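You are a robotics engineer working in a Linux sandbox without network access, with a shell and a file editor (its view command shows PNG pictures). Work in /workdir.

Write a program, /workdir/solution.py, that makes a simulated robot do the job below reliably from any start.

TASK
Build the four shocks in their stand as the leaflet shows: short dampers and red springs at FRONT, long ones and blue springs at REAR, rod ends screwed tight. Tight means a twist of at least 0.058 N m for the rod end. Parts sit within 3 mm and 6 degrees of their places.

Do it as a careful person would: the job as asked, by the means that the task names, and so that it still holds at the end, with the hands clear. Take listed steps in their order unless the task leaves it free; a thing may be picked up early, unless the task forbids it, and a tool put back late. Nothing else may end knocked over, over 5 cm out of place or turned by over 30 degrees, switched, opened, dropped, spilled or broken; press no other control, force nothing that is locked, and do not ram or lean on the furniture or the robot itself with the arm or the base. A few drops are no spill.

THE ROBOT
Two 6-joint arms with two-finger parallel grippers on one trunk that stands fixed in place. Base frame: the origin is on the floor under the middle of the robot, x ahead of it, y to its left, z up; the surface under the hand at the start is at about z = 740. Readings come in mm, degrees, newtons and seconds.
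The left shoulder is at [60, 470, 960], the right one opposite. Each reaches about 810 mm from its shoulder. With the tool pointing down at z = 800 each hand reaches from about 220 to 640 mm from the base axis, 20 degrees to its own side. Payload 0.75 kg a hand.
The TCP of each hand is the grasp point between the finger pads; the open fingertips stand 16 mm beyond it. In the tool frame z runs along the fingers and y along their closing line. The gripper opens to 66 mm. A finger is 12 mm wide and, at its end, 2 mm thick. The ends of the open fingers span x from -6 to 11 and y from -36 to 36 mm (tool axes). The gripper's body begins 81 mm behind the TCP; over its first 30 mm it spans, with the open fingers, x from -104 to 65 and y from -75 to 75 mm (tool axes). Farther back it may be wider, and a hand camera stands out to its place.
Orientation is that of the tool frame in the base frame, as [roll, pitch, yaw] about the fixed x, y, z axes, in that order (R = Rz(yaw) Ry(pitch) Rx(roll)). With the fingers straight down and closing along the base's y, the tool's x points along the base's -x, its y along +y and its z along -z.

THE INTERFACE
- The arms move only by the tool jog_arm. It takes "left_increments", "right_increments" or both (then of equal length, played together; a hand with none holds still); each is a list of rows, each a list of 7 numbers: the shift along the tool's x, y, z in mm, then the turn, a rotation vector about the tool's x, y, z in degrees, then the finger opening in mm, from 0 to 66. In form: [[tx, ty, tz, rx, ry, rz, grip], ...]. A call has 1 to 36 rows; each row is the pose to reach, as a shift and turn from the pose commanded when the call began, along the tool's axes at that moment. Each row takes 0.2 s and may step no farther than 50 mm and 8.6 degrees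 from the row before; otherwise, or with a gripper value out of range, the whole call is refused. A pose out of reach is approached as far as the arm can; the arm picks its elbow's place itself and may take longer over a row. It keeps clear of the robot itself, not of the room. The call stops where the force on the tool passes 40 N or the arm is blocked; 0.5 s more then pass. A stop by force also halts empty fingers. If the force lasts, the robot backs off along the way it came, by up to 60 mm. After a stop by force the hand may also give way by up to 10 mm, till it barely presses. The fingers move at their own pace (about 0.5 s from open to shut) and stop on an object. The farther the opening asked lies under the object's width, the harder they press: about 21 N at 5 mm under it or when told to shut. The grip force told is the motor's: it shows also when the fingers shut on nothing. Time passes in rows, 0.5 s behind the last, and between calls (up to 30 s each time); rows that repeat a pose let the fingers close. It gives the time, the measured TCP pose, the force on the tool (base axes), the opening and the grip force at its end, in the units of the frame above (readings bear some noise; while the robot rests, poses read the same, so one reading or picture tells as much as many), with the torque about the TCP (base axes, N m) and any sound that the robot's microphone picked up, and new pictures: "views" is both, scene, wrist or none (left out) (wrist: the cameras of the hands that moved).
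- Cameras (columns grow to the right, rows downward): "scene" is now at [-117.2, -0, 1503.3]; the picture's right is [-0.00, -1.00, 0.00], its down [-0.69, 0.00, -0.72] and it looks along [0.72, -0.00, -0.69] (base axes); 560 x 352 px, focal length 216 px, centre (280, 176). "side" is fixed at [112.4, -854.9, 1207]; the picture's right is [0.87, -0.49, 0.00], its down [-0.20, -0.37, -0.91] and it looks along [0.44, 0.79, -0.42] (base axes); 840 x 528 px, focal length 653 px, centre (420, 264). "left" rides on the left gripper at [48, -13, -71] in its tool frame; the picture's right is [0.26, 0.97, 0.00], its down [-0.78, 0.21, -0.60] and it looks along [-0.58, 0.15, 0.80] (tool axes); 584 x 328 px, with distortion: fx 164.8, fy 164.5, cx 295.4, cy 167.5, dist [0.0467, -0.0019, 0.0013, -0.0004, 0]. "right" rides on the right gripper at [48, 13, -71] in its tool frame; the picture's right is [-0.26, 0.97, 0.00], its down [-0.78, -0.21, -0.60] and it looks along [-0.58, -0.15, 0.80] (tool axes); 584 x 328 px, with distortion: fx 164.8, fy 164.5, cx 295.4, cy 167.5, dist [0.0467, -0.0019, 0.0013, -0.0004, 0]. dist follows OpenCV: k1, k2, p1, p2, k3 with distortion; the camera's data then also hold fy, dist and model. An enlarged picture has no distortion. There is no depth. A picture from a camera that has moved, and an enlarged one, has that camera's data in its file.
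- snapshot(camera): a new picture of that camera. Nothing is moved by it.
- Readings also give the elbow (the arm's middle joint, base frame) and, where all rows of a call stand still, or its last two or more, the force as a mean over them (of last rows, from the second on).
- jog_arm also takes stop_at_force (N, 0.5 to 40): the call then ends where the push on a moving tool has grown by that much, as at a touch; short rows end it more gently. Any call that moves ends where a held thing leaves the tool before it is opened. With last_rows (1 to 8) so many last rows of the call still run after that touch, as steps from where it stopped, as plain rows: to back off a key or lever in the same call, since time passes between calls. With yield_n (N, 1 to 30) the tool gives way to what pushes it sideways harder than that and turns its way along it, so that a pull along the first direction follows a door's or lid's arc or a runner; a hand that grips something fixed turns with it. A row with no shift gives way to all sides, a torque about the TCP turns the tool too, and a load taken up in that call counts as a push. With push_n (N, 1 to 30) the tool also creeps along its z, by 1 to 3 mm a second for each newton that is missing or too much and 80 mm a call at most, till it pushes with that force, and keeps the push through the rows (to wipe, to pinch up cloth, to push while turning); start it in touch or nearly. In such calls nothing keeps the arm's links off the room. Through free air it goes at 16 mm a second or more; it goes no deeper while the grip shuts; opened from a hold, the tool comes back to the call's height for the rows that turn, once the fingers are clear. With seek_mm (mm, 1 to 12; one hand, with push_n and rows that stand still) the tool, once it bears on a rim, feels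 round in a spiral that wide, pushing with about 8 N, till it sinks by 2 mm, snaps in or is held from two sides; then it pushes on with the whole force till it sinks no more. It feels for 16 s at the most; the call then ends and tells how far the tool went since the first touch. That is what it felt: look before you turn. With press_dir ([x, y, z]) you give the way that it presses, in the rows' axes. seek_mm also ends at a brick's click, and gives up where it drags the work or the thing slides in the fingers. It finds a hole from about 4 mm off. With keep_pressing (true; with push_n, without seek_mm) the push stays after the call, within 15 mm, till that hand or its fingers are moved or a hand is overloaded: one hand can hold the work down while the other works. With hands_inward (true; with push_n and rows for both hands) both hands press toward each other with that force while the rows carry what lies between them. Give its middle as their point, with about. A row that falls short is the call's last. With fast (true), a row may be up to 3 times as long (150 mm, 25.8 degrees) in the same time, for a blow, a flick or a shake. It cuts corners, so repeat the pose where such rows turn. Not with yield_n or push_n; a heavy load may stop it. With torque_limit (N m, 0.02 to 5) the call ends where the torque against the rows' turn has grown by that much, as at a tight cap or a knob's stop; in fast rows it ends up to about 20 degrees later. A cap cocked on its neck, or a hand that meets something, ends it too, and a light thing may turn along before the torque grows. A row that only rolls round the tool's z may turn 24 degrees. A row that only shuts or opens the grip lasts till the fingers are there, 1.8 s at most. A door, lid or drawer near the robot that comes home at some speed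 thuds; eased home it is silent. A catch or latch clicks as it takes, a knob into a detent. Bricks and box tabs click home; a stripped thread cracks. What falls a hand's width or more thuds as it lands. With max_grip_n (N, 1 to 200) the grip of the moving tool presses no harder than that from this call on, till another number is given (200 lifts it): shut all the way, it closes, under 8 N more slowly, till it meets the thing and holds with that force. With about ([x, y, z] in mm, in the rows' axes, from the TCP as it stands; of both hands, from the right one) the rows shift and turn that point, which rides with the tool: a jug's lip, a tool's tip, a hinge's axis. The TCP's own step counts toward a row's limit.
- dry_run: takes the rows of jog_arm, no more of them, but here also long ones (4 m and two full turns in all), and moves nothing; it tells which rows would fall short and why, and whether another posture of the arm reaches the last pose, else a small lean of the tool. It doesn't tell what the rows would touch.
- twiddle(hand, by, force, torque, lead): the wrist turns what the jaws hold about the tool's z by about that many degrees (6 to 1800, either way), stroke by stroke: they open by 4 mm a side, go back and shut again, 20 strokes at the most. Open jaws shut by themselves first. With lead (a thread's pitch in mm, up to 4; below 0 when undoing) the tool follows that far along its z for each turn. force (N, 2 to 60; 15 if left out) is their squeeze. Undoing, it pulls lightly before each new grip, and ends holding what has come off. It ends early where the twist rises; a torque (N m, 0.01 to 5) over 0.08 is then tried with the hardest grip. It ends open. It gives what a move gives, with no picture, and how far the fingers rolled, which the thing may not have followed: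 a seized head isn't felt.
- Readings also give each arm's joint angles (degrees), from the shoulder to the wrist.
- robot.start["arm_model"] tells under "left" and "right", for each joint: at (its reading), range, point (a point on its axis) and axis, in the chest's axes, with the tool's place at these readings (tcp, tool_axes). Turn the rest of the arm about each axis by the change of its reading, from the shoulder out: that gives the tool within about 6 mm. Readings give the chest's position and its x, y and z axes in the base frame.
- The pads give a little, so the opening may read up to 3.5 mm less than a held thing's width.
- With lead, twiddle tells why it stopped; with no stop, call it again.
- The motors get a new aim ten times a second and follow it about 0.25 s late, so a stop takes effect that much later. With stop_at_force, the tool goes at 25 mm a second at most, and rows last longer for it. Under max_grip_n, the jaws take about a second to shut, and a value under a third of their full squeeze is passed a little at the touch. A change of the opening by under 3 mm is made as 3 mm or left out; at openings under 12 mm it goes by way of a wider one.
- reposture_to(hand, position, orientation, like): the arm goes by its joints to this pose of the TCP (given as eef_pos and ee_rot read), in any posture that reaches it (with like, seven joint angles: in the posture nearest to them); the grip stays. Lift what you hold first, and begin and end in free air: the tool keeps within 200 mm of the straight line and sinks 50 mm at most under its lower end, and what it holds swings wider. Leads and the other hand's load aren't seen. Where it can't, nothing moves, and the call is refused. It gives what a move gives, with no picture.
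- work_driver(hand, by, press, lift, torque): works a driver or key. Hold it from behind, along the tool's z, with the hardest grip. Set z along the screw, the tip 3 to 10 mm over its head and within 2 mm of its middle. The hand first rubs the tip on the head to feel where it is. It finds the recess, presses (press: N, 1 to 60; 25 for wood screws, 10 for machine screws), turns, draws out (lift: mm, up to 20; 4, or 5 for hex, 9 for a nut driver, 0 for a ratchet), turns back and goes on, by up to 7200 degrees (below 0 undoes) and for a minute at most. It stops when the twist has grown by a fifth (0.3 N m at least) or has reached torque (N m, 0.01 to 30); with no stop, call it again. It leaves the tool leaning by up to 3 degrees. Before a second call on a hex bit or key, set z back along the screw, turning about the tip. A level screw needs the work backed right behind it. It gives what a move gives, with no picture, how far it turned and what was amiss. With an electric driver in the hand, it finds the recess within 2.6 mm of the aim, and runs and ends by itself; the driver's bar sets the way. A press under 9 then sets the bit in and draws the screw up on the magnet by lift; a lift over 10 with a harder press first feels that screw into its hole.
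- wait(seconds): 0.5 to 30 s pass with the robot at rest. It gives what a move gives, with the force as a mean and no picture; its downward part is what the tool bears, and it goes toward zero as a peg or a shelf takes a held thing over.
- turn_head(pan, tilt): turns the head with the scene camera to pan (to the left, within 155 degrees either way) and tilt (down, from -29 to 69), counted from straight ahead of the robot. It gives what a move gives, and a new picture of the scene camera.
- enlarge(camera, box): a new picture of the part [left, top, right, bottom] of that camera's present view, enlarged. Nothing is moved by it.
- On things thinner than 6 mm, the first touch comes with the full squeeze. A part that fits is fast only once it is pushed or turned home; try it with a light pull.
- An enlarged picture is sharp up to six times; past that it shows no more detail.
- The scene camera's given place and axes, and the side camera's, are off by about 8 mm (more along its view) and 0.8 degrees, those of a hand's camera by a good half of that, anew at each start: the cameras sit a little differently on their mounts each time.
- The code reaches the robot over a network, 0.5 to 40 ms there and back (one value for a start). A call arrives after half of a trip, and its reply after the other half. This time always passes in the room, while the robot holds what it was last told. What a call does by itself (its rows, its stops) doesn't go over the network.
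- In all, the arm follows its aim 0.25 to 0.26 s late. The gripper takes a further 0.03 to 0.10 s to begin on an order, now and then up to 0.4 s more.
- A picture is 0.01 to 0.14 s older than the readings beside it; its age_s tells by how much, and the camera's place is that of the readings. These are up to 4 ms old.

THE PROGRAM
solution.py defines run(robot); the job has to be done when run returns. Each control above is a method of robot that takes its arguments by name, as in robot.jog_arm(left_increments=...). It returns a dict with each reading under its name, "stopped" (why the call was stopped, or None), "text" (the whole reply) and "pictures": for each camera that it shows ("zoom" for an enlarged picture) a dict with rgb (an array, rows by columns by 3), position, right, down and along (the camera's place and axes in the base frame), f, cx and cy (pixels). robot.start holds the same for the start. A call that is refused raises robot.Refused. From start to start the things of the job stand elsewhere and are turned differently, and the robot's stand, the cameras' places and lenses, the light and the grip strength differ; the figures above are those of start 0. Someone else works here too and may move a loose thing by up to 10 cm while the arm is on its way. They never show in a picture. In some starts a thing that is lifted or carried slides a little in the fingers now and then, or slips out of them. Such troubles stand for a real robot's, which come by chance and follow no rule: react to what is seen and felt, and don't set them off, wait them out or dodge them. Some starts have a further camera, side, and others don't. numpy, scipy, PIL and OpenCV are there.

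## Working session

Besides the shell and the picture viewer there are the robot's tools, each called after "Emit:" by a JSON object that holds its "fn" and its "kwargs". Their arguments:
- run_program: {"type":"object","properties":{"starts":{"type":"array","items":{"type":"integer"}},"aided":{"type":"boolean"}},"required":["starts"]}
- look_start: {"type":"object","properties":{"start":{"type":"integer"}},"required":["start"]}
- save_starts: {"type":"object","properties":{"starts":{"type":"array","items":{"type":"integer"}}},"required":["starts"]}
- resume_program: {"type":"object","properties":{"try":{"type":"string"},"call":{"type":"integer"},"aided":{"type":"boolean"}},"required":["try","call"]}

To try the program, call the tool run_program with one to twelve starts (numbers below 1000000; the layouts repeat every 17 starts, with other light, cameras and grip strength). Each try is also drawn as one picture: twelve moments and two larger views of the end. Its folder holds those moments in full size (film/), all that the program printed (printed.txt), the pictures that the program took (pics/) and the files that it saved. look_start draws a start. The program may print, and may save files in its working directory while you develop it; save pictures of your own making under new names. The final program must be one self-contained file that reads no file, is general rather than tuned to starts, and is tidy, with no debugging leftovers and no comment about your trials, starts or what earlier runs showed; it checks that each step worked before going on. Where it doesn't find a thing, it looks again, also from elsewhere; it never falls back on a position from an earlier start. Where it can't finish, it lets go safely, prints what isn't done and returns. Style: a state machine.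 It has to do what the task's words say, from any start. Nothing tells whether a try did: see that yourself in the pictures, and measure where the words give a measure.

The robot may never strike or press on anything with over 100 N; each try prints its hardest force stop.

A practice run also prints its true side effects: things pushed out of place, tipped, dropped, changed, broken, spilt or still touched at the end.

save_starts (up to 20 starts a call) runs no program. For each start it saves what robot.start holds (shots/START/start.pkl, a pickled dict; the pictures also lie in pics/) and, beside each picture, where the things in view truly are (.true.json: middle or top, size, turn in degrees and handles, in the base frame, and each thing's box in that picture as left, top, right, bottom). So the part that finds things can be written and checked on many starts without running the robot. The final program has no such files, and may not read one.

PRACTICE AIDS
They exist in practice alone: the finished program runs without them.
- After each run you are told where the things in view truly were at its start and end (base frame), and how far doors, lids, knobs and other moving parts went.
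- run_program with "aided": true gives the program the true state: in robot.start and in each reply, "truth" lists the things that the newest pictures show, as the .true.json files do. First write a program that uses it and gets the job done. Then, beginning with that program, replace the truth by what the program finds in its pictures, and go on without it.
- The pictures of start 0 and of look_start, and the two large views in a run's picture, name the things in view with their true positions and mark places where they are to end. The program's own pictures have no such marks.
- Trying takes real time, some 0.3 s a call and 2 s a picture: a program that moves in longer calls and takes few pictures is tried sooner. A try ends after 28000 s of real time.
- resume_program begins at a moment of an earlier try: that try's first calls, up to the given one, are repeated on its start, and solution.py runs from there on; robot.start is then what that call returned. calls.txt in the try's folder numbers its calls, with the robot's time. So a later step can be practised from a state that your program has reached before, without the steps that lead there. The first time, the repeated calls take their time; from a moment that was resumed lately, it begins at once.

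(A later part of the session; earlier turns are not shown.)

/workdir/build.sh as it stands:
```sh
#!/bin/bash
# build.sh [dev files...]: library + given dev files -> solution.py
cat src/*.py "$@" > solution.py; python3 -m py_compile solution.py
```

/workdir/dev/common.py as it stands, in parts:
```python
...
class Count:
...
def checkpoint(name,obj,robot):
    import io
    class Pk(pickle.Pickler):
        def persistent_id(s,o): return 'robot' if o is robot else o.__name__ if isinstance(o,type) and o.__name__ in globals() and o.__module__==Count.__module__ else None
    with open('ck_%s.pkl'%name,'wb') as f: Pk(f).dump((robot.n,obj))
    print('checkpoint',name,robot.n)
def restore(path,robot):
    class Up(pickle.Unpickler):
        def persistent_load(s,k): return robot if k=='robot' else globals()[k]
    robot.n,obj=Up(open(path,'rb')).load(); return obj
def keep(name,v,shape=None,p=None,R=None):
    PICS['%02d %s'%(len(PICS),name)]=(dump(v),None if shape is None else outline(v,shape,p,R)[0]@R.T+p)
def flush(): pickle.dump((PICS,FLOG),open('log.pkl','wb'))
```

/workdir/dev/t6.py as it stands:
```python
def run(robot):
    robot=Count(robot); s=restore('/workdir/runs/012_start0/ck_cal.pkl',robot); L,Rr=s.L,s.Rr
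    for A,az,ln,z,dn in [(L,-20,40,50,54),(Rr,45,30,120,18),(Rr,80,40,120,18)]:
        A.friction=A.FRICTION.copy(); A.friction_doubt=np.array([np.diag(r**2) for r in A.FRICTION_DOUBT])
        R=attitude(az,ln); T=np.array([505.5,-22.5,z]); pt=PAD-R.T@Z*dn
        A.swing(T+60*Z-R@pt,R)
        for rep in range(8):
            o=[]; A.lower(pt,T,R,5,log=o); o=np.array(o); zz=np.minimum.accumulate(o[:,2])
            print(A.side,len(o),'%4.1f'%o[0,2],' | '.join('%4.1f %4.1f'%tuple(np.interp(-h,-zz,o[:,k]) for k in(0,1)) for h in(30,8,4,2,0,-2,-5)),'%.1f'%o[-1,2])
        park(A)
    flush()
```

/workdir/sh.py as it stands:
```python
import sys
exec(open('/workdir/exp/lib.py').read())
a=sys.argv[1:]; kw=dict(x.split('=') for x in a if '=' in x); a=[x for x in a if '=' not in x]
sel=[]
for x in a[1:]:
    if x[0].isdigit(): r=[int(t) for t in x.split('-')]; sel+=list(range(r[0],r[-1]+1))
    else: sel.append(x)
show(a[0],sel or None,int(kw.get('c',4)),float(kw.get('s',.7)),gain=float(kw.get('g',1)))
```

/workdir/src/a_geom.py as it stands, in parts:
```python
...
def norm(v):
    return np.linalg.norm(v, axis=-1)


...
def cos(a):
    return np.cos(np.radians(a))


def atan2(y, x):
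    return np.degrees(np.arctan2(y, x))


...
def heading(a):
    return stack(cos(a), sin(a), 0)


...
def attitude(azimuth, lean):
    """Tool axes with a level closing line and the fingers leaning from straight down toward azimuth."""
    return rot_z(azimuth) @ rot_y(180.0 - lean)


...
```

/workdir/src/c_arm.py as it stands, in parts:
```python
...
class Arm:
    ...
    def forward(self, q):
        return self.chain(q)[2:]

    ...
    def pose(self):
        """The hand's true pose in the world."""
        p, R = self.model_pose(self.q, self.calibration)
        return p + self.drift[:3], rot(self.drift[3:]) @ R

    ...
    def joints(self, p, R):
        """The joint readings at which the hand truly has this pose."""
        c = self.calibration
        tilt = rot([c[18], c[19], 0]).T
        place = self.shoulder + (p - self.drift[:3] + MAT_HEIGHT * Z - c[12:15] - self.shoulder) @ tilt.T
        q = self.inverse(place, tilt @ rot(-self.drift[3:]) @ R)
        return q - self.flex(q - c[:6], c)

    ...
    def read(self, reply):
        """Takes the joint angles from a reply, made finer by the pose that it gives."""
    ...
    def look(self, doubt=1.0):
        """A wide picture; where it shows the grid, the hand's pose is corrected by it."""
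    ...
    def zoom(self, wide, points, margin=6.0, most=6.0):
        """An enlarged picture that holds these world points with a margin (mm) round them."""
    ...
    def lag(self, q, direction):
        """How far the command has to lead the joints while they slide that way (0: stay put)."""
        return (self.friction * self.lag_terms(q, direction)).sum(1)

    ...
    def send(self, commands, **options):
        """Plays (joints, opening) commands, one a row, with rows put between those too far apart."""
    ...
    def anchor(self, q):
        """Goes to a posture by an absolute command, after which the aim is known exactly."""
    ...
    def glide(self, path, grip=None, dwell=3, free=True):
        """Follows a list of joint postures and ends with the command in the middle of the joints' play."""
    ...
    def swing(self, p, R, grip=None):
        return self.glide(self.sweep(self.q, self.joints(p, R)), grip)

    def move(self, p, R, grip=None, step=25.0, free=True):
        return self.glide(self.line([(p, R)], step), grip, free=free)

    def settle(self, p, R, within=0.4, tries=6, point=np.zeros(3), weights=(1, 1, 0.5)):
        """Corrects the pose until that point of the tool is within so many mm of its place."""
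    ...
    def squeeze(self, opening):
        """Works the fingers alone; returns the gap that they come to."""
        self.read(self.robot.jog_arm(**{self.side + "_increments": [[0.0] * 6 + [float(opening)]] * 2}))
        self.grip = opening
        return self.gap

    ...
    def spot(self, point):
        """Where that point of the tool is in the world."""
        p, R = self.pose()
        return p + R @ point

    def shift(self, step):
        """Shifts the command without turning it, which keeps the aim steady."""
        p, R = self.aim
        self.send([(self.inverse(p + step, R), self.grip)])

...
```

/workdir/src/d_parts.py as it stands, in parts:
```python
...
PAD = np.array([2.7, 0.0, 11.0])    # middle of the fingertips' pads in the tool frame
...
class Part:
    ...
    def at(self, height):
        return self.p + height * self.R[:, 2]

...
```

```bash
cd /workdir && python3 sh.py 023 c=3 s=.8 g=.7
```

```text
(no output)
```

View /workdir/v/a.png

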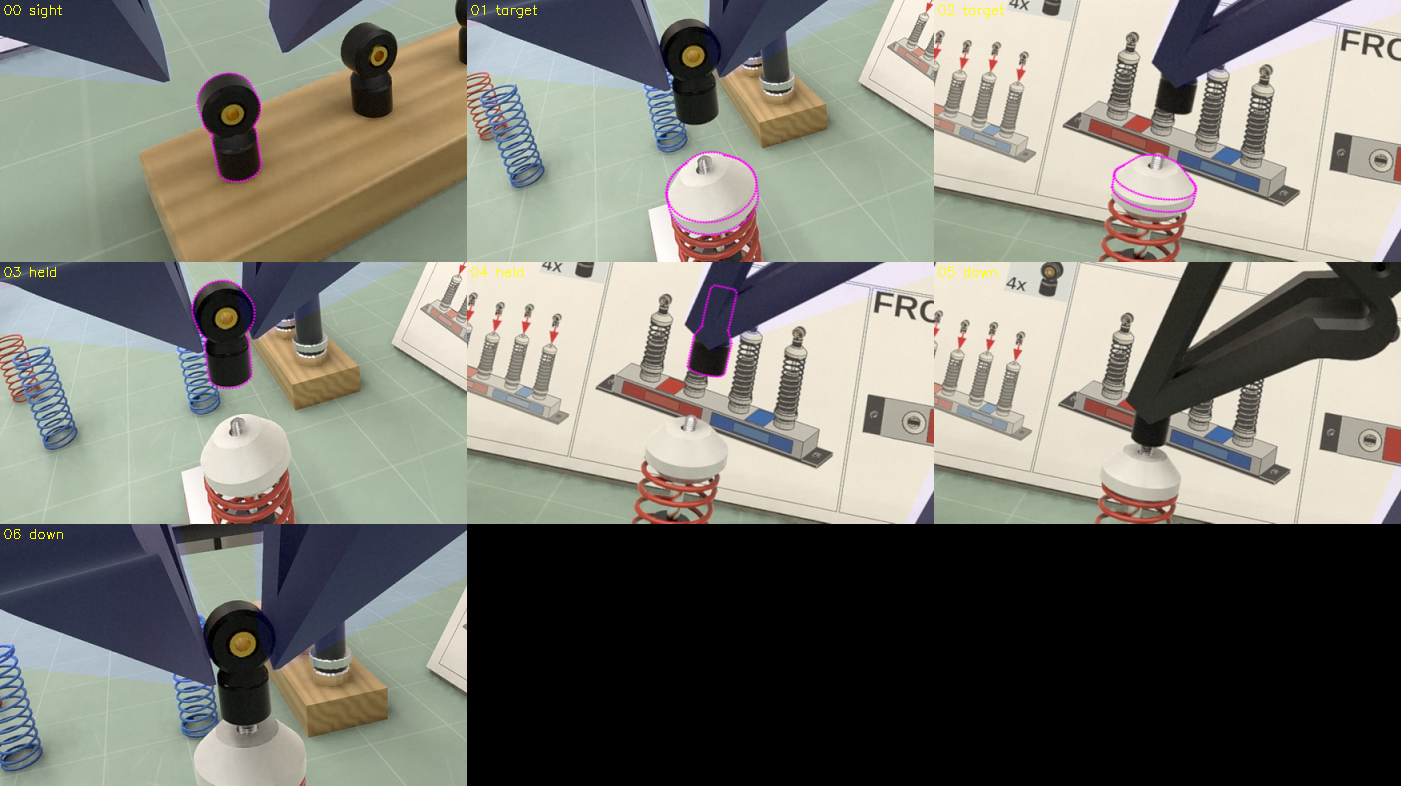

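```bash
cd /workdir && cat > dev/t9.py <<'EOF'
def cone(A,eye,az0,az1,lean,pad=PAD,step=7.0):
    n=int(abs(az1-az0)/step)+1
    return [A.joints(eye-attitude(a,lean)@pad,attitude(a,lean)) for a in np.linspace(az0,az1,n+1)[1:]]
def run(robot):
    robot=Count(robot); s=restore('/workdir/runs/023_start0/ck_down.pkl',robot); L,A=s.L,s.Rr
    try:
        e=s.parts[12]; tip=s.parts[1].at(108); pad=e.seat[0]+18*e.seat[1][:,2]; eye=tip+16.7*Z; print(pad,A.spot(pad)-eye)
        def rep(n,pad): 
            r=A.reply; print(n,A.spot(pad)-eye,'az %.1f'%atan2(*A.pose()[1][1::-1,2]),A.gap,r['right_contact_force'],r['right_wrist_torque'],[l for l in r['text'].split('\n') if 'sound' in l or 'heard' in l])
        for a in (85,55,25):
            A.glide(cone(A,eye-5*Z,a,a-30,35,pad),dwell=1,free=False); rep('turn',pad)
        keep('turned',L.zoom(s.wb,[tip,tip+25*Z],15))
        A.squeeze(26); rep('open',pad)
        for k in range(4):
            A.glide(cone(A,eye,-5,85,35),dwell=2); rep('back',PAD); keep('back',L.zoom(s.wb,[tip,tip+25*Z],15))
            A.squeeze(0); rep('shut',PAD)
            A.glide(cone(A,eye-4*Z,85,-5,35),dwell=1,free=False); rep('turn',PAD)
            A.squeeze(26); rep('open',PAD)
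        keep('end',L.zoom(s.wb,[tip,tip+25*Z],15))
        checkpoint('five',s,robot)
    finally: flush()
EOF
./build.sh dev/common.py dev/ops.py dev/t9.py
```

```text
(no output)
```

Emit:
{"fn": "resume_program", "kwargs": {"try": "023_start0", "call": 245}}

```text
start 0: the program ran to its end; ended at 392 s after 26 calls; force stops 0; side effects: none; picture: runs/024_start0/film.png
truly, at the start (base frame, mm): short damper middle [596.0, 191.0, 801.0], turned -100.0 degrees; red spring middle [484.0, 225.0, 769.0], turned -122.0 degrees; spring cup middle [481.0, -481.0, 747.0], turned -16.0 degrees; short damper middle [597.0, 287.0, 801.0], turned -93.0 degrees; red spring middle [359.0, 242.0, 769.0], turned -51.0 degrees; spring cup middle [553.0, -74.0, 747.0], turned 103.0 degrees; long damper middle [596.0, 239.0, 809.0], turned -86.0 degrees; blue spring middle [400.0, 164.0, 777.0], turned 67.0 degrees; spring cup middle [305.0, -265.0, 747.0], turned -77.0 degrees; long damper middle [595.0, 143.0, 809.0], turned -79.0 degrees; blue spring middle [509.0, 155.0, 777.0], turned 105.0 degrees; spring cup middle [447.0, -57.0, 747.0], turned -5.0 degrees; rod end middle [545.0, -289.0, 766.0], turned -97.0 degrees; rod end middle [549.0, -331.0, 766.0], turned -87.0 degrees; rod end middle [553.0, -372.0, 766.0], turned -77.0 degrees; rod end middle [579.0, -476.0, 745.0], turned -148.0 degrees
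truly, at the end (base frame, mm): short damper middle [596.0, 191.0, 801.0], turned -100.0 degrees; red spring middle [505.0, -21.0, 814.0], turned 165.0 degrees; spring cup middle [481.0, -481.0, 747.0], turned -16.0 degrees; short damper middle [505.0, -22.0, 805.0], turned -89.0 degrees; red spring middle [359.0, 242.0, 769.0], turned -51.0 degrees; spring cup middle [553.0, -74.0, 747.0], turned 103.0 degrees; long damper middle [596.0, 239.0, 809.0], turned -86.0 degrees; blue spring middle [400.0, 164.0, 777.0], turned 67.0 degrees; spring cup middle [305.0, -265.0, 747.0], turned -77.0 degrees; long damper middle [595.0, 143.0, 809.0], turned -79.0 degrees; blue spring middle [509.0, 155.0, 777.0], turned 105.0 degrees; spring cup middle [505.0, -21.0, 846.0], turned 21.0 degrees; rod end middle [505.0, -22.0, 869.0], turned 41.0 degrees; rod end middle [548.0, -332.0, 766.0], turned -86.0 degrees; rod end middle [552.0, -374.0, 766.0], turned -76.0 degrees; rod end middle [579.0, -476.0, 745.0], turned -148.0 degrees
[2.83 0.33 9.07] [ 1.39  0.59 -0.33]
turn [ 1.18  1.06 -0.27] az 54.7 12.5 [8.3, 6.4, 1.7] [-0.09, 0.19, 0.05] []
turn [-0.14 -0.45 -0.31] az 25.5 12.5 [-1.7, -1.8, -1.1] [0.05, -0.14, 0.04] []
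turn [ 4.83 -3.54  0.11] az 17.4 12.5 [-10.2, -15.4, 3.4] [0.26, -0.02, 0.09] []
open [ 3.63 -2.67 -2.91] az 17.2 25.5 [-4.0, -8.4, 1.5] [0.1, -0.02, 0.07] []
back [ -2.96  -0.55 -14.71] az 108.3 25.5 [15.7, 11.3, 0.6] [-0.19, 0.14, 0.11] []
shut [ -2.51  -0.67 -13.32] az 108.2 10.1 [6.2, 3.5, 0.2] [-0.08, -0.09, -0.01] []
turn [ -2.56  -0.83 -12.26] az 16.7 10.1 [-8.5, -9.8, -0.3] [0.09, -0.2, 0.07] []
open [ -2.31  -0.8  -11.76] az 16.6 26.0 [-7.1, -8.0, -0.5] [0.17, -0.18, 0.11] []
back [ -1.92  -1.02 -17.84] az 108.7 26.0 [16.3, 11.8, -0.5] [-0.21, 0.11, 0.12] []
shut [ -1.24  -1.5  -14.74] az 108.5 9.9 [-1.8, -1.6, -3.0] [0.2, -0.23, -0.19] []
turn [ -2.16  -0.94 -15.24] az 16.0 9.4 [3.7, 3.9, 0.7] [-0.01, 0.03, -0.07] []
open [ -2.46  -0.75 -15.36] az 16.2 26.5 [0.1, 0.6, 0.0] [-0.15, -0.03, -0.04] []
back [ -1.94  -1.95 -18.71] az 108.8 26.5 [17.2, 12.4, 1.6] [-0.22, 0.1, 0.12] []
shut [ -1.55  -1.76 -17.92] az 108.4 0.0 [19.8, 12.4, 2.6] [-0.14, 0.16, 0.15] []
turn [ -0.48  -3.3  -18.48] az 15.5 0.0 [-6.5, -9.2, -2.3] [0.16, -0.17, 0.09] []
open [  2.52  -6.22 -17.63] az 14.7 25.2 [-2.7, -6.5, 0.0] [0.12, 0.03, 0.04] []
back [ -0.27   1.11 -12.68] az 108.0 26.0 [-15.9, -11.4, -2.6] [0.04, -0.12, -0.07] []
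shut [  0.09   1.17 -11.7 ] az 108.0 9.9 [-11.9, -8.1, 1.1] [0.01, -0.22, -0.16] []
turn [ -1.03  -0.67 -12.56] az 16.2 9.9 [-4.0, -4.8, 1.1] [0.05, -0.14, 0.01] []
open [ -1.94  -0.34 -12.13] az 16.3 25.7 [-9.9, -10.6, -0.7] [0.15, -0.22, 0.11] []
checkpoint five 271
```

```bash
cd /workdir && python3 sh.py 024 c=3 s=.8 g=.7
```

```text
(no output)
```

View /workdir/v/a.png

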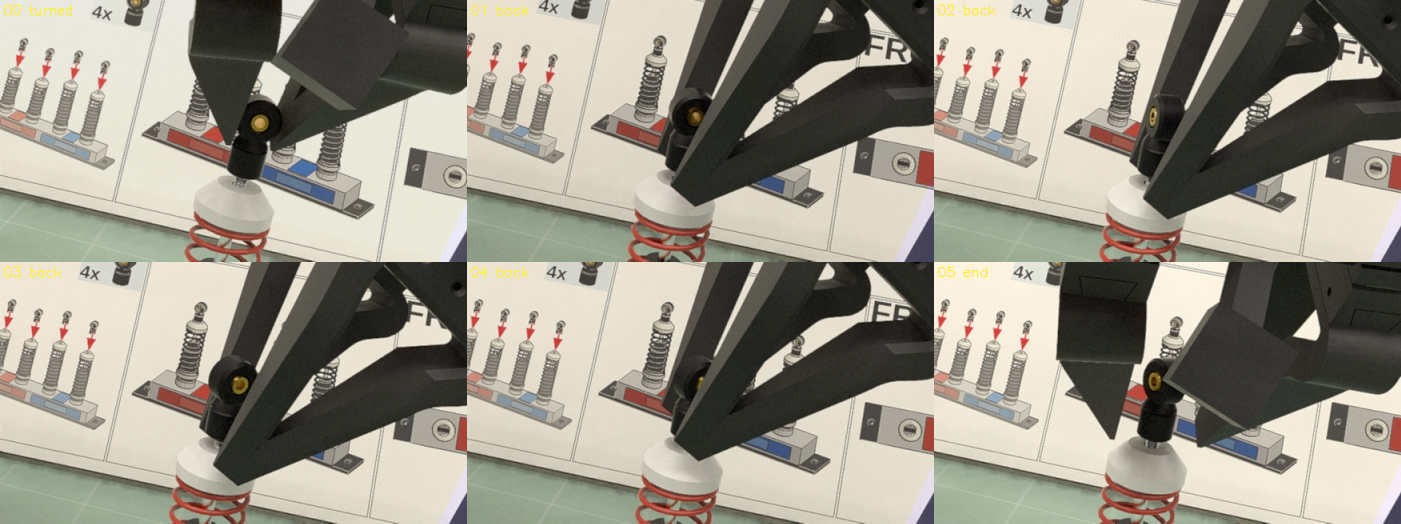

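```bash
cd /workdir && sed -n 246,252p runs/024_start0/calls.txt | cut -c1-400; python3 - <<'EOF'
s=open('dev/t9.py').read()
s=s.replace("        for a in (85,55,25):","        L.swing(np.r_[tip[:2],175]-170*heading(-70),attitude(-70,35)); s.wb=L.look()\n        for a in (85,55,25):")
s=s.replace("[l for l in r['text'].split('\\n') if 'sound' in l or 'heard' in l]","[l for l in r['text'].split('\\n') if not l.startswith(('left_','right_','clock','chest','head','right joints'))]")
s=s.replace("range(4)","range(8)").replace("keep('back',","k%2 or keep('back',")
open('dev/t9.py','w').write(s)
EOF
./build.sh dev/common.py dev/ops.py dev/t9.py
```

```text
246 349.0 s jog_arm
247 350.9 s jog_arm
248 351.8 s jog_arm
249 351.9 s enlarge
250 353.0 s jog_arm
251 356.8 s jog_arm
252 356.8 s enlarge
```

Emit:
{"fn": "resume_program", "kwargs": {"try": "023_start0", "call": 245}}

```text
start 0: the program ran to its end; ended at 437 s after 44 calls; force stops 0; side effects: none; picture: runs/025_start0/film.png
truly, at the start (base frame, mm): short damper middle [596.0, 191.0, 801.0], turned -100.0 degrees; red spring middle [484.0, 225.0, 769.0], turned -122.0 degrees; spring cup middle [481.0, -481.0, 747.0], turned -16.0 degrees; short damper middle [597.0, 287.0, 801.0], turned -93.0 degrees; red spring middle [359.0, 242.0, 769.0], turned -51.0 degrees; spring cup middle [553.0, -74.0, 747.0], turned 103.0 degrees; long damper middle [596.0, 239.0, 809.0], turned -86.0 degrees; blue spring middle [400.0, 164.0, 777.0], turned 67.0 degrees; spring cup middle [305.0, -265.0, 747.0], turned -77.0 degrees; long damper middle [595.0, 143.0, 809.0], turned -79.0 degrees; blue spring middle [509.0, 155.0, 777.0], turned 105.0 degrees; spring cup middle [447.0, -57.0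, 747.0], turned -5.0 degrees; rod end middle [545.0, -289.0, 766.0], turned -97.0 degrees; rod end middle [549.0, -331.0, 766.0], turned -87.0 degrees; rod end middle [553.0, -372.0, 766.0], turned -77.0 degrees; rod end middle [579.0, -476.0, 745.0], turned -148.0 degrees
truly, at the end (base frame, mm): short damper middle [596.0, 191.0, 801.0], turned -100.0 degrees; red spring middle [505.0, -23.0, 814.0], turned 170.0 degrees; spring cup middle [481.0, -481.0, 747.0], turned -16.0 degrees; short damper middle [505.0, -22.0, 805.0], turned -93.0 degrees; red spring middle [359.0, 242.0, 769.0], turned -51.0 degrees; spring cup middle [553.0, -74.0, 747.0], turned 103.0 degrees; long damper middle [596.0, 239.0, 809.0], turned -86.0 degrees; blue spring middle [400.0, 164.0, 777.0], turned 67.0 degrees; spring cup middle [305.0, -265.0, 747.0], turned -77.0 degrees; long damper middle [595.0, 143.0, 809.0], turned -79.0 degrees; blue spring middle [509.0, 155.0, 777.0], turned 105.0 degrees; spring cup middle [505.0, -23.0, 846.0], turned 49.0 degrees; rod end middle [505.0, -22.0, 868.0], turned -94.0 degrees; rod end middle [548.0, -332.0, 766.0], turned -86.0 degrees; rod end middle [552.0, -374.0, 766.0], turned -76.0 degrees; rod end middle [579.0, -476.0, 745.0], turned -148.0 degrees
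.0] [-0.13, 0.2, 0.14] []
shut [-0.66 -0.03  2.12] az 84.9 7.3 [-0.5, 0.6, -0.2] [-0.12, 0.03, 0.08] []
turn [ 0.66 -0.24  1.94] az -4.4 7.3 [-7.7, -13.2, -0.1] [0.26, -0.14, 0.14] []
open [ 0.34 -0.05  1.92] az -4.4 26.3 [-5.9, -8.0, 0.0] [0.0, -0.11, 0.02] []
back [-0.91 -0.26  0.49] az 85.2 26.3 [-4.7, -4.3, -2.1] [0.13, -0.12, -0.08] []
shut [-1.15  0.08  0.98] az 85.4 12.7 [-8.2, -6.6, -0.2] [-0.01, -0.18, -0.12] []
turn [-0.01  0.88  1.01] az -4.5 12.7 [-7.2, -9.6, -0.1] [0.11, -0.11, 0.08] []
open [0.45 0.48 2.44] az -4.8 25.7 [-9.7, -13.8, -2.1] [0.17, -0.17, 0.17] []
back [-0.6   0.17  1.53] az 84.8 25.7 [-5.9, -5.5, -2.0] [0.13, -0.04, -0.05] []
shut [-0.7   0.49  1.83] az 84.9 7.0 [-1.3, -1.6, -0.4] [-0.02, -0.01, -0.03] []
turn [ 0.84 -0.84  2.23] az -4.4 7.0 [-3.3, -3.3, 0.0] [0.0, 0.0, -0.03] []
open [ 0.94 -0.94  2.33] az -4.4 26.0 [-6.6, -10.0, -1.1] [0.2, -0.13, 0.14] []
back [-1.25 -0.47  0.92] az 85.0 26.0 [0.6, -0.6, -1.9] [0.06, 0.0, -0.04] []
shut [-1.34 -0.34  1.02] az 85.1 12.7 [5.5, 4.7, -0.8] [-0.13, 0.06, 0.09] []
turn [-0.14 -0.06  1.02] az -4.6 12.7 [-6.2, -8.8, 0.4] [0.15, -0.22, 0.09] []
open [-0.25  0.06  0.81] az -4.5 25.7 [2.0, 3.2, 0.4] [-0.22, 0.01, -0.09] []
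back [-0.26 -0.43  1.  ] az 85.2 25.7 [-9.8, -7.5, -3.2] [0.13, -0.16, -0.14] []
shut [-0.25 -0.22  1.29] az 85.2 7.0 [-5.3, -4.2, -0.1] [-0.1, -0.05, -0.01] []
turn [0.33 1.08 1.46] az -4.7 7.3 [-9.0, -13.7, 0.0] [0.15, -0.21, 0.15] []
open [0.13 1.32 1.44] az -4.6 26.3 [-6.0, -9.6, -0.2] [0.0, -0.12, 0.08] []
back [-0.44  0.76  1.6 ] az 85.3 26.3 [-8.5, -5.3, -1.0] [0.18, -0.14, -0.13] []
shut [-0.42  0.89  1.71] az 85.3 12.7 [0.2, -0.5, -0.1] [-0.11, -0.06, 0.03] []
turn [ 1.58 -0.47  1.95] az -4.8 12.7 [-9.8, -13.7, 0.1] [0.17, -0.17, 0.16] []
open [ 1.25 -0.19  1.92] az -4.6 25.7 [-6.4, -9.5, -1.2] [-0.03, -0.11, 0.05] []
back [-0.47 -0.52 -1.9 ] az 85.1 25.7 [11.9, 8.1, 0.1] [-0.18, 0.15, 0.17] []
shut [-0.67 -0.07 -1.7 ] az 85.2 8.1 [2.6, 2.1, 0.2] [0.06, -0.14, -0.1] []
turn [-0.72 -0.5   0.92] az -5.0 7.8 [-10.2, -13.3, -1.4] [0.17, -0.19, 0.13] []
open [-0.85 -0.51  0.79] az -4.9 26.0 [-4.0, -5.8, -1.8] [0.01, -0.11, 0.05] []
back [-0.29  0.08 -1.01] az 85.3 26.0 [5.7, 4.5, -1.0] [-0.08, -0.05, -0.01] []
shut [-0.38  0.09 -0.91] az 85.3 12.7 [5.2, 4.9, -0.5] [-0.11, -0.04, 0.01] []
turn [ 0.04 -0.58  0.02] az -4.9 12.7 [-0.5, -1.0, -0.8] [-0.2, 0.0, -0.16] []
open [-0.24 -0.33 -0.19] az -4.8 25.7 [-6.0, -6.9, -1.7] [0.0, -0.1, 0.01] []
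checkpoint five 289
```

```bash
cd /workdir && python3 sh.py 025 c=3 s=.8 g=.7
```

```text
(no output)
```

View /workdir/v/a.png

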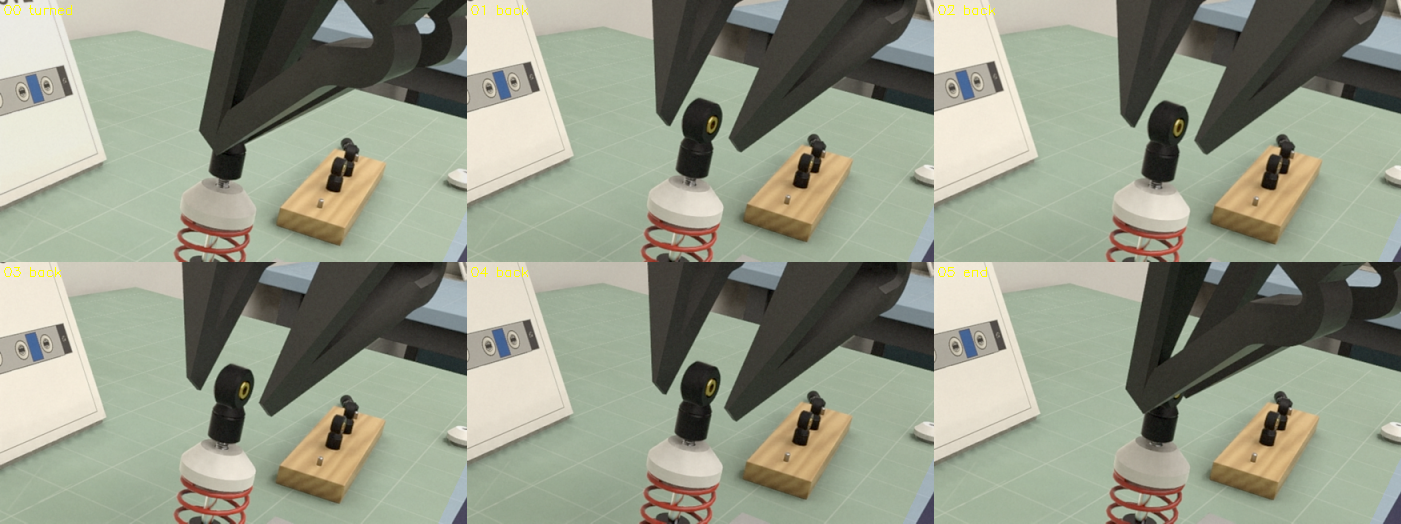

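```bash
cd /workdir && cat >> dev/common.py <<'EOF'
def extra(r): return [l for l in r['text'].split('\n') if not l.startswith(('left_','right_','clock','chest','head','right joints','left joints'))]
def cone(A,eye,az0,az1,lean,pad=PAD,step=7.0):
    n=int(abs(az1-az0)/step)+1
    return [A.joints(eye-attitude(a,lean)@pad,attitude(a,lean)) for a in np.linspace(az0,az1,n+1)[1:]]
def push(A,path,grip=None,**o):
    cmds,last,direction=[],A.q,np.zeros(6)
    for q in path:
        step=q-last; mv=np.abs(step)>0.02; direction=np.where(mv,np.sign(step),direction); last=np.where(mv,q,last); cmds.append((q+A.lag(q,direction),A.grip if grip is None else grip))
    return A.send(cmds,**o)
def roll(A): return np.array(A.reply[A.side+'_wrist_torque'])@A.forward(A.q)[1][:,2]
EOF
cat > dev/t10.py <<'EOF'
def run(robot):
    robot=Count(robot); s=restore('/workdir/runs/025_start0/ck_five.pkl',robot); L,A=s.L,s.Rr
    try:
        e=s.parts[12]; tip=s.parts[1].at(108); eye=tip+14*Z
        for k in range(60):
            A.glide(cone(A,eye,-5,85,35),dwell=1); z=A.spot(PAD)[2]
            if k%4==0: keep('back',L.zoom(s.wb,[tip,tip+25*Z],15))
            if k>8: checkpoint('s%d'%k,s,robot)
            g=A.squeeze(0)
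            st=push(A,cone(A,eye-4*Z,85,-5,35),torque_limit=0.12); print(k,'%.1f'%z,g,A.gap,'%.1f %.3f'%(atan2(*A.pose()[1][1::-1,2]),roll(A)),extra(A.reply))
            A.squeeze(26); eye=eye-0.175*Z
            if st: break
        keep('end',L.zoom(s.wb,[tip,tip+25*Z],15))
    finally: flush()
EOF
sed -i "s/    print('checkpoint',name,robot.n)/    name[0]=='s' and name[1].isdigit() or print('checkpoint',name,robot.n)/" dev/common.py
./build.sh dev/common.py dev/ops.py dev/t10.py
```

```text
(no output)
```

Emit:
{"fn": "resume_program", "kwargs": {"try": "025_start0", "call": 289}}

```text
start 0: the program ran to its end; ended at 600 s after 74 calls; force stops 0; side effects: none; picture: runs/026_start0/film.png
truly, at the start (base frame, mm): short damper middle [596.0, 191.0, 801.0], turned -100.0 degrees; red spring middle [484.0, 225.0, 769.0], turned -122.0 degrees; spring cup middle [481.0, -481.0, 747.0], turned -16.0 degrees; short damper middle [597.0, 287.0, 801.0], turned -93.0 degrees; red spring middle [359.0, 242.0, 769.0], turned -51.0 degrees; spring cup middle [553.0, -74.0, 747.0], turned 103.0 degrees; long damper middle [596.0, 239.0, 809.0], turned -86.0 degrees; blue spring middle [400.0, 164.0, 777.0], turned 67.0 degrees; spring cup middle [305.0, -265.0, 747.0], turned -77.0 degrees; long damper middle [595.0, 143.0, 809.0], turned -79.0 degrees; blue spring middle [509.0, 155.0, 777.0], turned 105.0 degrees; spring cup middle [447.0, -57.0, 747.0], turned -5.0 degrees; rod end middle [545.0, -289.0, 766.0], turned -97.0 degrees; rod end middle [549.0, -331.0, 766.0], turned -87.0 degrees; rod end middle [553.0, -372.0, 766.0], turned -77.0 degrees; rod end middle [579.0, -476.0, 745.0], turned -148.0 degrees
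truly, at the end (base frame, mm): short damper middle [596.0, 191.0, 801.0], turned -100.0 degrees; red spring middle [505.0, -21.0, 814.0], turned 173.0 degrees; spring cup middle [481.0, -481.0, 747.0], turned -16.0 degrees; short damper middle [505.0, -22.0, 805.0], turned -92.0 degrees; red spring middle [359.0, 242.0, 769.0], turned -51.0 degrees; spring cup middle [553.0, -74.0, 747.0], turned 103.0 degrees; long damper middle [596.0, 239.0, 809.0], turned -86.0 degrees; blue spring middle [400.0, 164.0, 777.0], turned 67.0 degrees; spring cup middle [305.0, -265.0, 747.0], turned -77.0 degrees; long damper middle [595.0, 143.0, 809.0], turned -79.0 degrees; blue spring middle [509.0, 155.0, 777.0], turned 105.0 degrees; spring cup middle [505.0, -22.0, 846.0], turned 53.0 degrees; rod end middle [505.0, -22.0, 865.0], turned -106.0 degrees; rod end middle [548.0, -332.0, 766.0], turned -86.0 degrees; rod end middle [552.0, -374.0, 766.0], turned -76.0 degrees; rod end middle [579.0, -476.0, 745.0], turned -148.0 degrees
0 132.5 7.8 7.5 -4.6 0.016 []
1 132.4 12.7 12.7 -4.2 0.024 []
2 132.9 7.8 7.8 -3.9 -0.036 []
3 132.2 12.7 12.7 -4.4 0.032 []
4 132.4 8.1 7.8 -4.3 -0.013 []
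5 132.9 12.7 12.7 -4.3 -0.024 []
6 134.7 7.3 7.3 -4.3 -0.006 []
7 130.6 12.7 12.7 -4.3 0.027 []
8 131.6 8.1 7.8 -4.4 0.005 []
9 134.3 12.7 12.7 -4.0 -0.008 []
10 129.7 8.1 7.8 -4.1 -0.008 []
11 131.6 12.7 12.7 -4.3 -0.061 []
12 130.2 8.3 7.8 -4.1 -0.016 []
13 132.4 12.7 12.7 -3.8 0.011 []
14 130.3 8.3 7.8 -4.5 -0.023 []
15 132.3 12.7 13.0 -4.3 -0.209 []
16 133.7 7.3 7.3 66.5 -0.089 ['stopped in row 4 (right hand): the torque grew by the amount asked; the commanded pose is now the measured one']
```

```bash
cd /workdir && python3 sh.py 026 c=4 s=.6 g=.7; cat runs/026_start0/printed.txt | head -70
```

```text
0 132.5 7.8 7.5 -4.6 0.016 []
1 132.4 12.7 12.7 -4.2 0.024 []
2 132.9 7.8 7.8 -3.9 -0.036 []
3 132.2 12.7 12.7 -4.4 0.032 []
4 132.4 8.1 7.8 -4.3 -0.013 []
5 132.9 12.7 12.7 -4.3 -0.024 []
6 134.7 7.3 7.3 -4.3 -0.006 []
7 130.6 12.7 12.7 -4.3 0.027 []
8 131.6 8.1 7.8 -4.4 0.005 []
9 134.3 12.7 12.7 -4.0 -0.008 []
10 129.7 8.1 7.8 -4.1 -0.008 []
11 131.6 12.7 12.7 -4.3 -0.061 []
12 130.2 8.3 7.8 -4.1 -0.016 []
13 132.4 12.7 12.7 -3.8 0.011 []
14 130.3 8.3 7.8 -4.5 -0.023 []
15 132.3 12.7 13.0 -4.3 -0.209 []
16 133.7 7.3 7.3 66.5 -0.089 ['stopped in row 4 (right hand): the torque grew by the amount asked; the commanded pose is now the measured one']
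```

View /workdir/v/a.png

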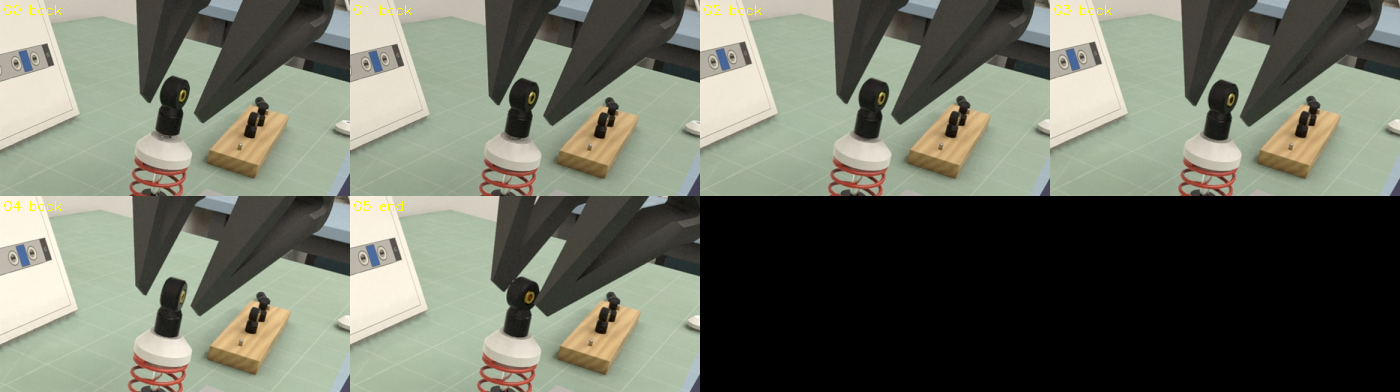

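```bash
cd /workdir && python3 - <<'EOF'
import pickletools
for k in (14,15,16):
    ops=[a for o,a,p in pickletools.genops(open('runs/026_start0/ck_s%d.pkl'%k,'rb').read())][:6]; print(ops)
EOF
cat > dev/t11.py <<'EOF'
def run(robot):
    robot=Count(robot); s=restore('/workdir/runs/026_start0/ck_s15.pkl',robot); L,A=s.L,s.Rr
    try:
        e=s.parts[12]; tip=s.parts[1].at(108); eye=tip+11.4*Z
        for k in range(3):
            g=A.squeeze(0); out=[]
            for a in np.arange(85,-5,-6.):
                st=push(A,cone(A,eye-4*Z,a,a-6,35)*2); out.append('%.0f %.2f %.1f%s'%(atan2(*A.pose()[1][1::-1,2]),roll(A)/cos(35),A.gap,''.join(extra(A.reply))))
            print(g,' | '.join(out)); keep('end',L.zoom(s.wb,[tip,tip+25*Z],15))
            A.squeeze(26); A.glide(cone(A,eye,-5,85,35),dwell=1);keep('end',L.zoom(s.wb,[tip,tip+25*Z],15))
    finally: flush()
EOF
./build.sh dev/common.py dev/ops.py dev/t11.py
```

```text
[4, 64683, 350, 'Lab', None, None]
[4, 64684, 354, 'Lab', None, None]
[4, 64684, 359, 'Lab', None, None]
```

Emit:
{"fn": "resume_program", "kwargs": {"try": "026_start0", "call": 354}}

```text
start 0: the program ran to its end; ended at 645 s after 60 calls; force stops 0; side effects: none; picture: runs/027_start0/film.png
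truly, at the start (base frame, mm): short damper middle [596.0, 191.0, 801.0], turned -100.0 degrees; red spring middle [484.0, 225.0, 769.0], turned -122.0 degrees; spring cup middle [481.0, -481.0, 747.0], turned -16.0 degrees; short damper middle [597.0, 287.0, 801.0], turned -93.0 degrees; red spring middle [359.0, 242.0, 769.0], turned -51.0 degrees; spring cup middle [553.0, -74.0, 747.0], turned 103.0 degrees; long damper middle [596.0, 239.0, 809.0], turned -86.0 degrees; blue spring middle [400.0, 164.0, 777.0], turned 67.0 degrees; spring cup middle [305.0, -265.0, 747.0], turned -77.0 degrees; long damper middle [595.0, 143.0, 809.0], turned -79.0 degrees; blue spring middle [509.0, 155.0, 777.0], turned 105.0 degrees; spring cup middle [447.0, -57.0, 747.0], turned -5.0 degrees; rod end middle [545.0, -289.0, 766.0], turned -97.0 degrees; rod end middle [549.0, -331.0, 766.0], turned -87.0 degrees; rod end middle [553.0, -372.0, 766.0], turned -77.0 degrees; rod end middle [579.0, -476.0, 745.0], turned -148.0 degrees
truly, at the end (base frame, mm): short damper middle [596.0, 191.0, 801.0], turned -100.0 degrees; red spring middle [506.0, -23.0, 814.0], turned 171.0 degrees; spring cup middle [481.0, -481.0, 747.0], turned -16.0 degrees; short damper middle [505.0, -22.0, 805.0], turned -89.0 degrees; red spring middle [359.0, 242.0, 769.0], turned -51.0 degrees; spring cup middle [553.0, -74.0, 747.0], turned 103.0 degrees; long damper middle [596.0, 239.0, 809.0], turned -86.0 degrees; blue spring middle [400.0, 164.0, 777.0], turned 67.0 degrees; spring cup middle [305.0, -265.0, 747.0], turned -77.0 degrees; long damper middle [595.0, 143.0, 809.0], turned -79.0 degrees; blue spring middle [509.0, 155.0, 777.0], turned 105.0 degrees; spring cup middle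 [506.0, -17.0, 846.0], turned 51.0 degrees; rod end middle [505.0, -22.0, 865.0], turned -160.0 degrees; rod end middle [548.0, -332.0, 766.0], turned -86.0 degrees; rod end middle [552.0, -374.0, 766.0], turned -76.0 degrees; rod end middle [579.0, -476.0, 745.0], turned -148.0 degrees
12.7 78 -0.03 12.7 | 73 0.01 12.7 | 66 -0.04 12.7 | 61 -0.02 12.7 | 55 -0.07 12.7 | 49 -0.08 12.7 | 43 -0.07 12.7 | 37 -0.00 12.7 | 31 -0.06 12.7 | 25 -0.03 12.7 | 20 -0.06 12.7 | 14 -0.12 12.7 | 8 -0.10 12.7 | 2 -0.19 13.0 | -4 -0.11 13.0
8.3 79 -0.07 8.3 | 73 -0.06 8.3 | 67 -0.11 8.3 | 61 -0.12 8.3 | 55 -0.28 8.6 | 49 -0.15 8.6 | 43 -0.10 8.6 | 37 -0.24 8.8 | 32 -0.19 8.8 | 26 -0.20 9.1 | 20 -0.22 9.1 | 14 -0.33 9.4 | 8 -0.15 9.9 | 2 -0.20 10.9 | -4 -0.21 11.7
14.6 79 -0.03 14.6 | 73 -0.05 14.0 | 67 0.04 13.8 | 61 0.05 11.4 | 55 0.22 10.4 | 49 0.16 9.9 | 43 0.12 9.9 | 37 0.09 9.6 | 31 0.05 9.1 | 25 -0.02 7.0 | 19 -0.10 7.3 | 13 -0.20 7.3 | 7 -0.15 7.8 | 1 -0.21 8.1 | -5 -0.24 8.3
```

```bash
cd /workdir && python3 sh.py 027 c=3 s=.7 g=.7
```

```text
(no output)
```

View /workdir/v/a.png

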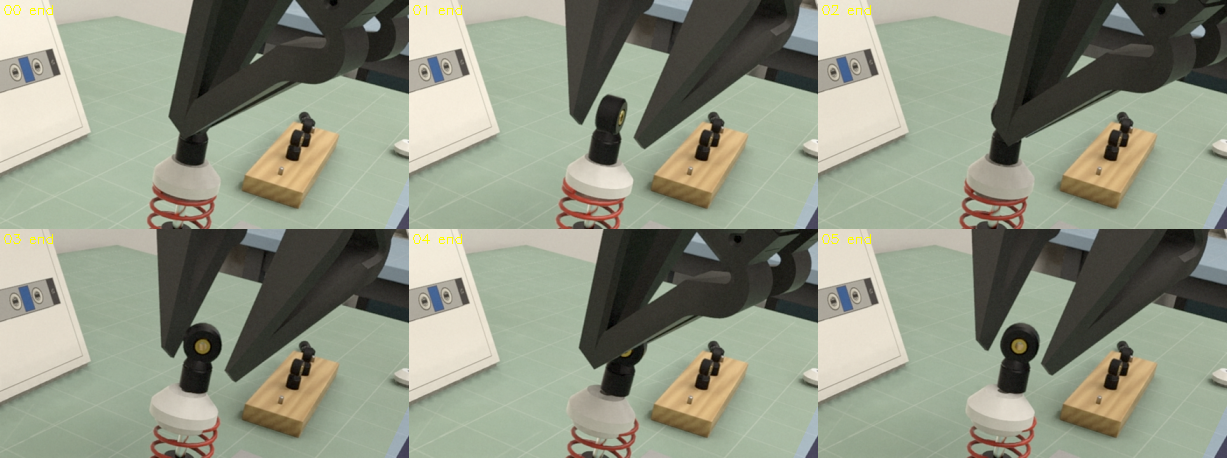

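```bash
cd /workdir && cat >> dev/common.py <<'EOF'
def truth(r,near,rad=12): return [(t['name'][:7],t['centre'],t['yaw'],t['tilt']) for t in r['truth'] if norm(np.array(t['centre'][:2])-near[:2])<rad]
EOF
cat > dev/t12.py <<'EOF'
def run(robot):
    robot=Count(robot); s=restore('/workdir/runs/026_start0/ck_s15.pkl',robot); L,A=s.L,s.Rr
    try:
        e=s.parts[12]; tip=s.parts[1].at(108); eye=tip+12.4*Z
        print(truth(robot.snapshot(camera='left'),tip))
        robot.jog_arm(right_increments=[[0]*6+[26.]],max_grip_n=11); a=85
        for lim in (.025,.04,.06,.08,.08,.1,.12,.15):
            g=A.squeeze(0); f=A.reply['right_grip_force']
            st=push(A,cone(A,eye-2*Z,a,a-90 if a>60 else a-30,35,step=4),torque_limit=lim); a=atan2(*A.pose()[1][1::-1,2]); ro=roll(A)/cos(35); g2=A.gap
            A.squeeze(26); t=truth(robot.snapshot(camera='left'),tip)
            print(lim,g,f,g2,'%.1f %.2f'%(a,ro),bool(st),A.spot(PAD)-eye,[x[1:3] for x in t])
            a2=a+8 if a>30 else a+98
            A.glide(cone(A,eye,a,a2,35),dwell=1); a=a2; print(A.spot(PAD)-eye)
        keep('end',L.zoom(s.wb,[tip,tip+25*Z],15))
    finally: flush()
EOF
./build.sh dev/common.py dev/ops.py dev/t12.py
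```

```text
(no output)
```

Emit:
{"fn": "resume_program", "kwargs": {"try": "026_start0", "call": 354, "aided": true}}

```text
start 0: the program ran to its end; ended at 696 s after 43 calls; force stops 0; side effects: none; picture: runs/028_start0/film.png
truly, at the start (base frame, mm): short damper middle [596.0, 191.0, 801.0], turned -100.0 degrees; red spring middle [484.0, 225.0, 769.0], turned -122.0 degrees; spring cup middle [481.0, -481.0, 747.0], turned -16.0 degrees; short damper middle [597.0, 287.0, 801.0], turned -93.0 degrees; red spring middle [359.0, 242.0, 769.0], turned -51.0 degrees; spring cup middle [553.0, -74.0, 747.0], turned 103.0 degrees; long damper middle [596.0, 239.0, 809.0], turned -86.0 degrees; blue spring middle [400.0, 164.0, 777.0], turned 67.0 degrees; spring cup middle [305.0, -265.0, 747.0], turned -77.0 degrees; long damper middle [595.0, 143.0, 809.0], turned -79.0 degrees; blue spring middle [509.0, 155.0, 777.0], turned 105.0 degrees; spring cup middle [447.0, -57.0, 747.0], turned -5.0 degrees; rod end middle [545.0, -289.0, 766.0], turned -97.0 degrees; rod end middle [549.0, -331.0, 766.0], turned -87.0 degrees; rod end middle [553.0, -372.0, 766.0], turned -77.0 degrees; rod end middle [579.0, -476.0, 745.0], turned -148.0 degrees
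truly, at the end (base frame, mm): short damper middle [596.0, 191.0, 801.0], turned -100.0 degrees; red spring middle [607.0, 2.0, 753.0], turned -41.0 degrees; spring cup middle [481.0, -481.0, 747.0], turned -16.0 degrees; short damper middle [601.0, -5.0, 753.0], turned -41.0 degrees; red spring middle [359.0, 242.0, 769.0], turned -51.0 degrees; spring cup middle [553.0, -74.0, 747.0], turned 103.0 degrees; long damper middle [596.0, 239.0, 809.0], turned -86.0 degrees; blue spring middle [400.0, 164.0, 777.0], turned 67.0 degrees; spring cup middle [305.0, -265.0, 747.0], turned -77.0 degrees; long damper middle [595.0, 143.0, 809.0], turned -79.0 degrees; blue spring middle [509.0, 155.0, 777.0], turned 105.0 degrees; spring cup middle [628.0, 25.0, 752.0], turned 139.0 degrees; rod end middle [641.0, 40.0, 753.0], turned 139.0 degrees; rod end middle [548.0, -332.0, 766.0], turned -86.0 degrees; rod end middle [552.0, -374.0, 766.0], turned -76.0 degrees; rod end middle [579.0, -476.0, 745.0], turned -148.0 degrees
[('red spr', [505.0, -22.0, 814.0], 171.0, 0), ('short d', [505.0, -22.0, 805.0], -93.0, 0), ('spring ', [505.0, -22.0, 846.0], 51.0, 0), ('rod end', [505.0, -22.0, 865.0], -3.0, 0)]
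0.025 13.0 9.1 13.0 64.9 -0.04 True [-0.7   1.51  3.34] [([505.0, -22.0, 814.0], 171.0), ([505.0, -22.0, 805.0], -92.0), ([505.0, -22.0, 846.0], 51.0), ([505.0, -22.0, 865.0], -23.0)]
[ 4.28  2.07 14.24]
0.04 0.0 17.1 0.0 -15.1 0.02 False [ 5.79  3.03 12.18] [([504.0, -19.0, 814.0], 173.0), ([504.0, -21.0, 806.0], -90.0), ([503.0, -20.0, 847.0], 53.0), ([503.0, -18.0, 866.0], -20.0)]
[ 4.03  2.29 16.04]
0.06 0.0 0.1 0.0 -5.5 0.02 False [ 5.53  3.26 11.44] [([505.0, -21.0, 814.0], 173.0), ([505.0, -22.0, 805.0], -90.0), ([505.0, -23.0, 846.0], 53.0), ([505.0, -22.0, 866.0], -20.0)]
[ 3.38  2.9  16.86]
0.08 0.0 0.1 0.0 4.2 0.04 False [ 4.92  1.56 11.77] [([505.0, -20.0, 814.0], 173.0), ([505.0, -22.0, 805.0], -90.0), ([505.0, -23.0, 846.0], 53.0), ([505.0, -22.0, 866.0], -20.0)]
[ 3.17  2.82 16.24]
0.08 0.0 3.2 0.0 13.8 0.01 False [ 4.36  2.32 10.67] [([505.0, -21.0, 814.0], 172.0), ([505.0, -22.0, 805.0], -91.0), ([505.0, -23.0, 846.0], 52.0), ([505.0, -22.0, 866.0], -21.0)]
[ 3.91  0.8  13.02]
0.1 0.0 0.1 0.0 22.8 0.05 False [ 3.92  1.78 11.4 ] [([505.0, -21.0, 814.0], 173.0), ([505.0, -22.0, 805.0], -90.0), ([505.0, -24.0, 846.0], 52.0), ([505.0, -22.0, 866.0], -20.0)]
[-10.48  -6.84  -7.56]
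0.12 13.5 10.3 10.1 21.1 0.02 False [26.76 18.13 22.85] []
[-11.5  -10.13  27.62]
0.15 0.0 2.2 0.0 20.1 -0.05 False [25.36 17.61 22.64] []
[-5.77 -4.89 -0.49]
```

```bash
cd /workdir && cat > dev/t12.py <<'EOF'
def run(robot):
    robot=Count(robot); s=restore('/workdir/runs/026_start0/ck_s15.pkl',robot); L,A=s.L,s.Rr
    try:
        e=s.parts[12]; tip=s.parts[1].at(108); eye=tip+12.4*Z
        robot.jog_arm(right_increments=[[0]*6+[26.]],max_grip_n=12); a=85
        for lim in (.04,.05,.06,.07,.08,.1,.12,.15):
            g=A.squeeze(0); f=A.reply['right_grip_force']
            if g<5: break
            st=push(A,cone(A,eye-2*Z,a,-5,35,step=5),torque_limit=lim); a=atan2(*A.pose()[1][1::-1,2]); ro=roll(A)/cos(35); g2=A.gap
            t0=truth(robot.snapshot(camera='left'),tip)
            A.squeeze(26); t=truth(robot.snapshot(camera='left'),tip)
            print(lim,g,f,g2,'%.1f %.2f'%(a,ro),bool(st),A.spot(PAD)-eye,[x[2] for x in t0],[x[2] for x in t],[x[1] for x in t if 'spring ' in x[0]])
            A.shift(25*Z); print(A.spot(PAD)-eye); A.anchor(A.q+A.lag(A.q,np.zeros(6)))
            a=[x[2] for x in t if 'rod' in x[0]][0]%90; a+=90*(a<25); R=attitude(a,35); A.move(eye+20*Z-R@PAD,R); A.settle(eye-R@PAD,R,1.0,3)
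        keep('end',L.zoom(s.wb,[tip,tip+25*Z],15))
    finally: flush()
EOF
./build.sh dev/common.py dev/ops.py dev/t12.py
```

```text
(no output)
```

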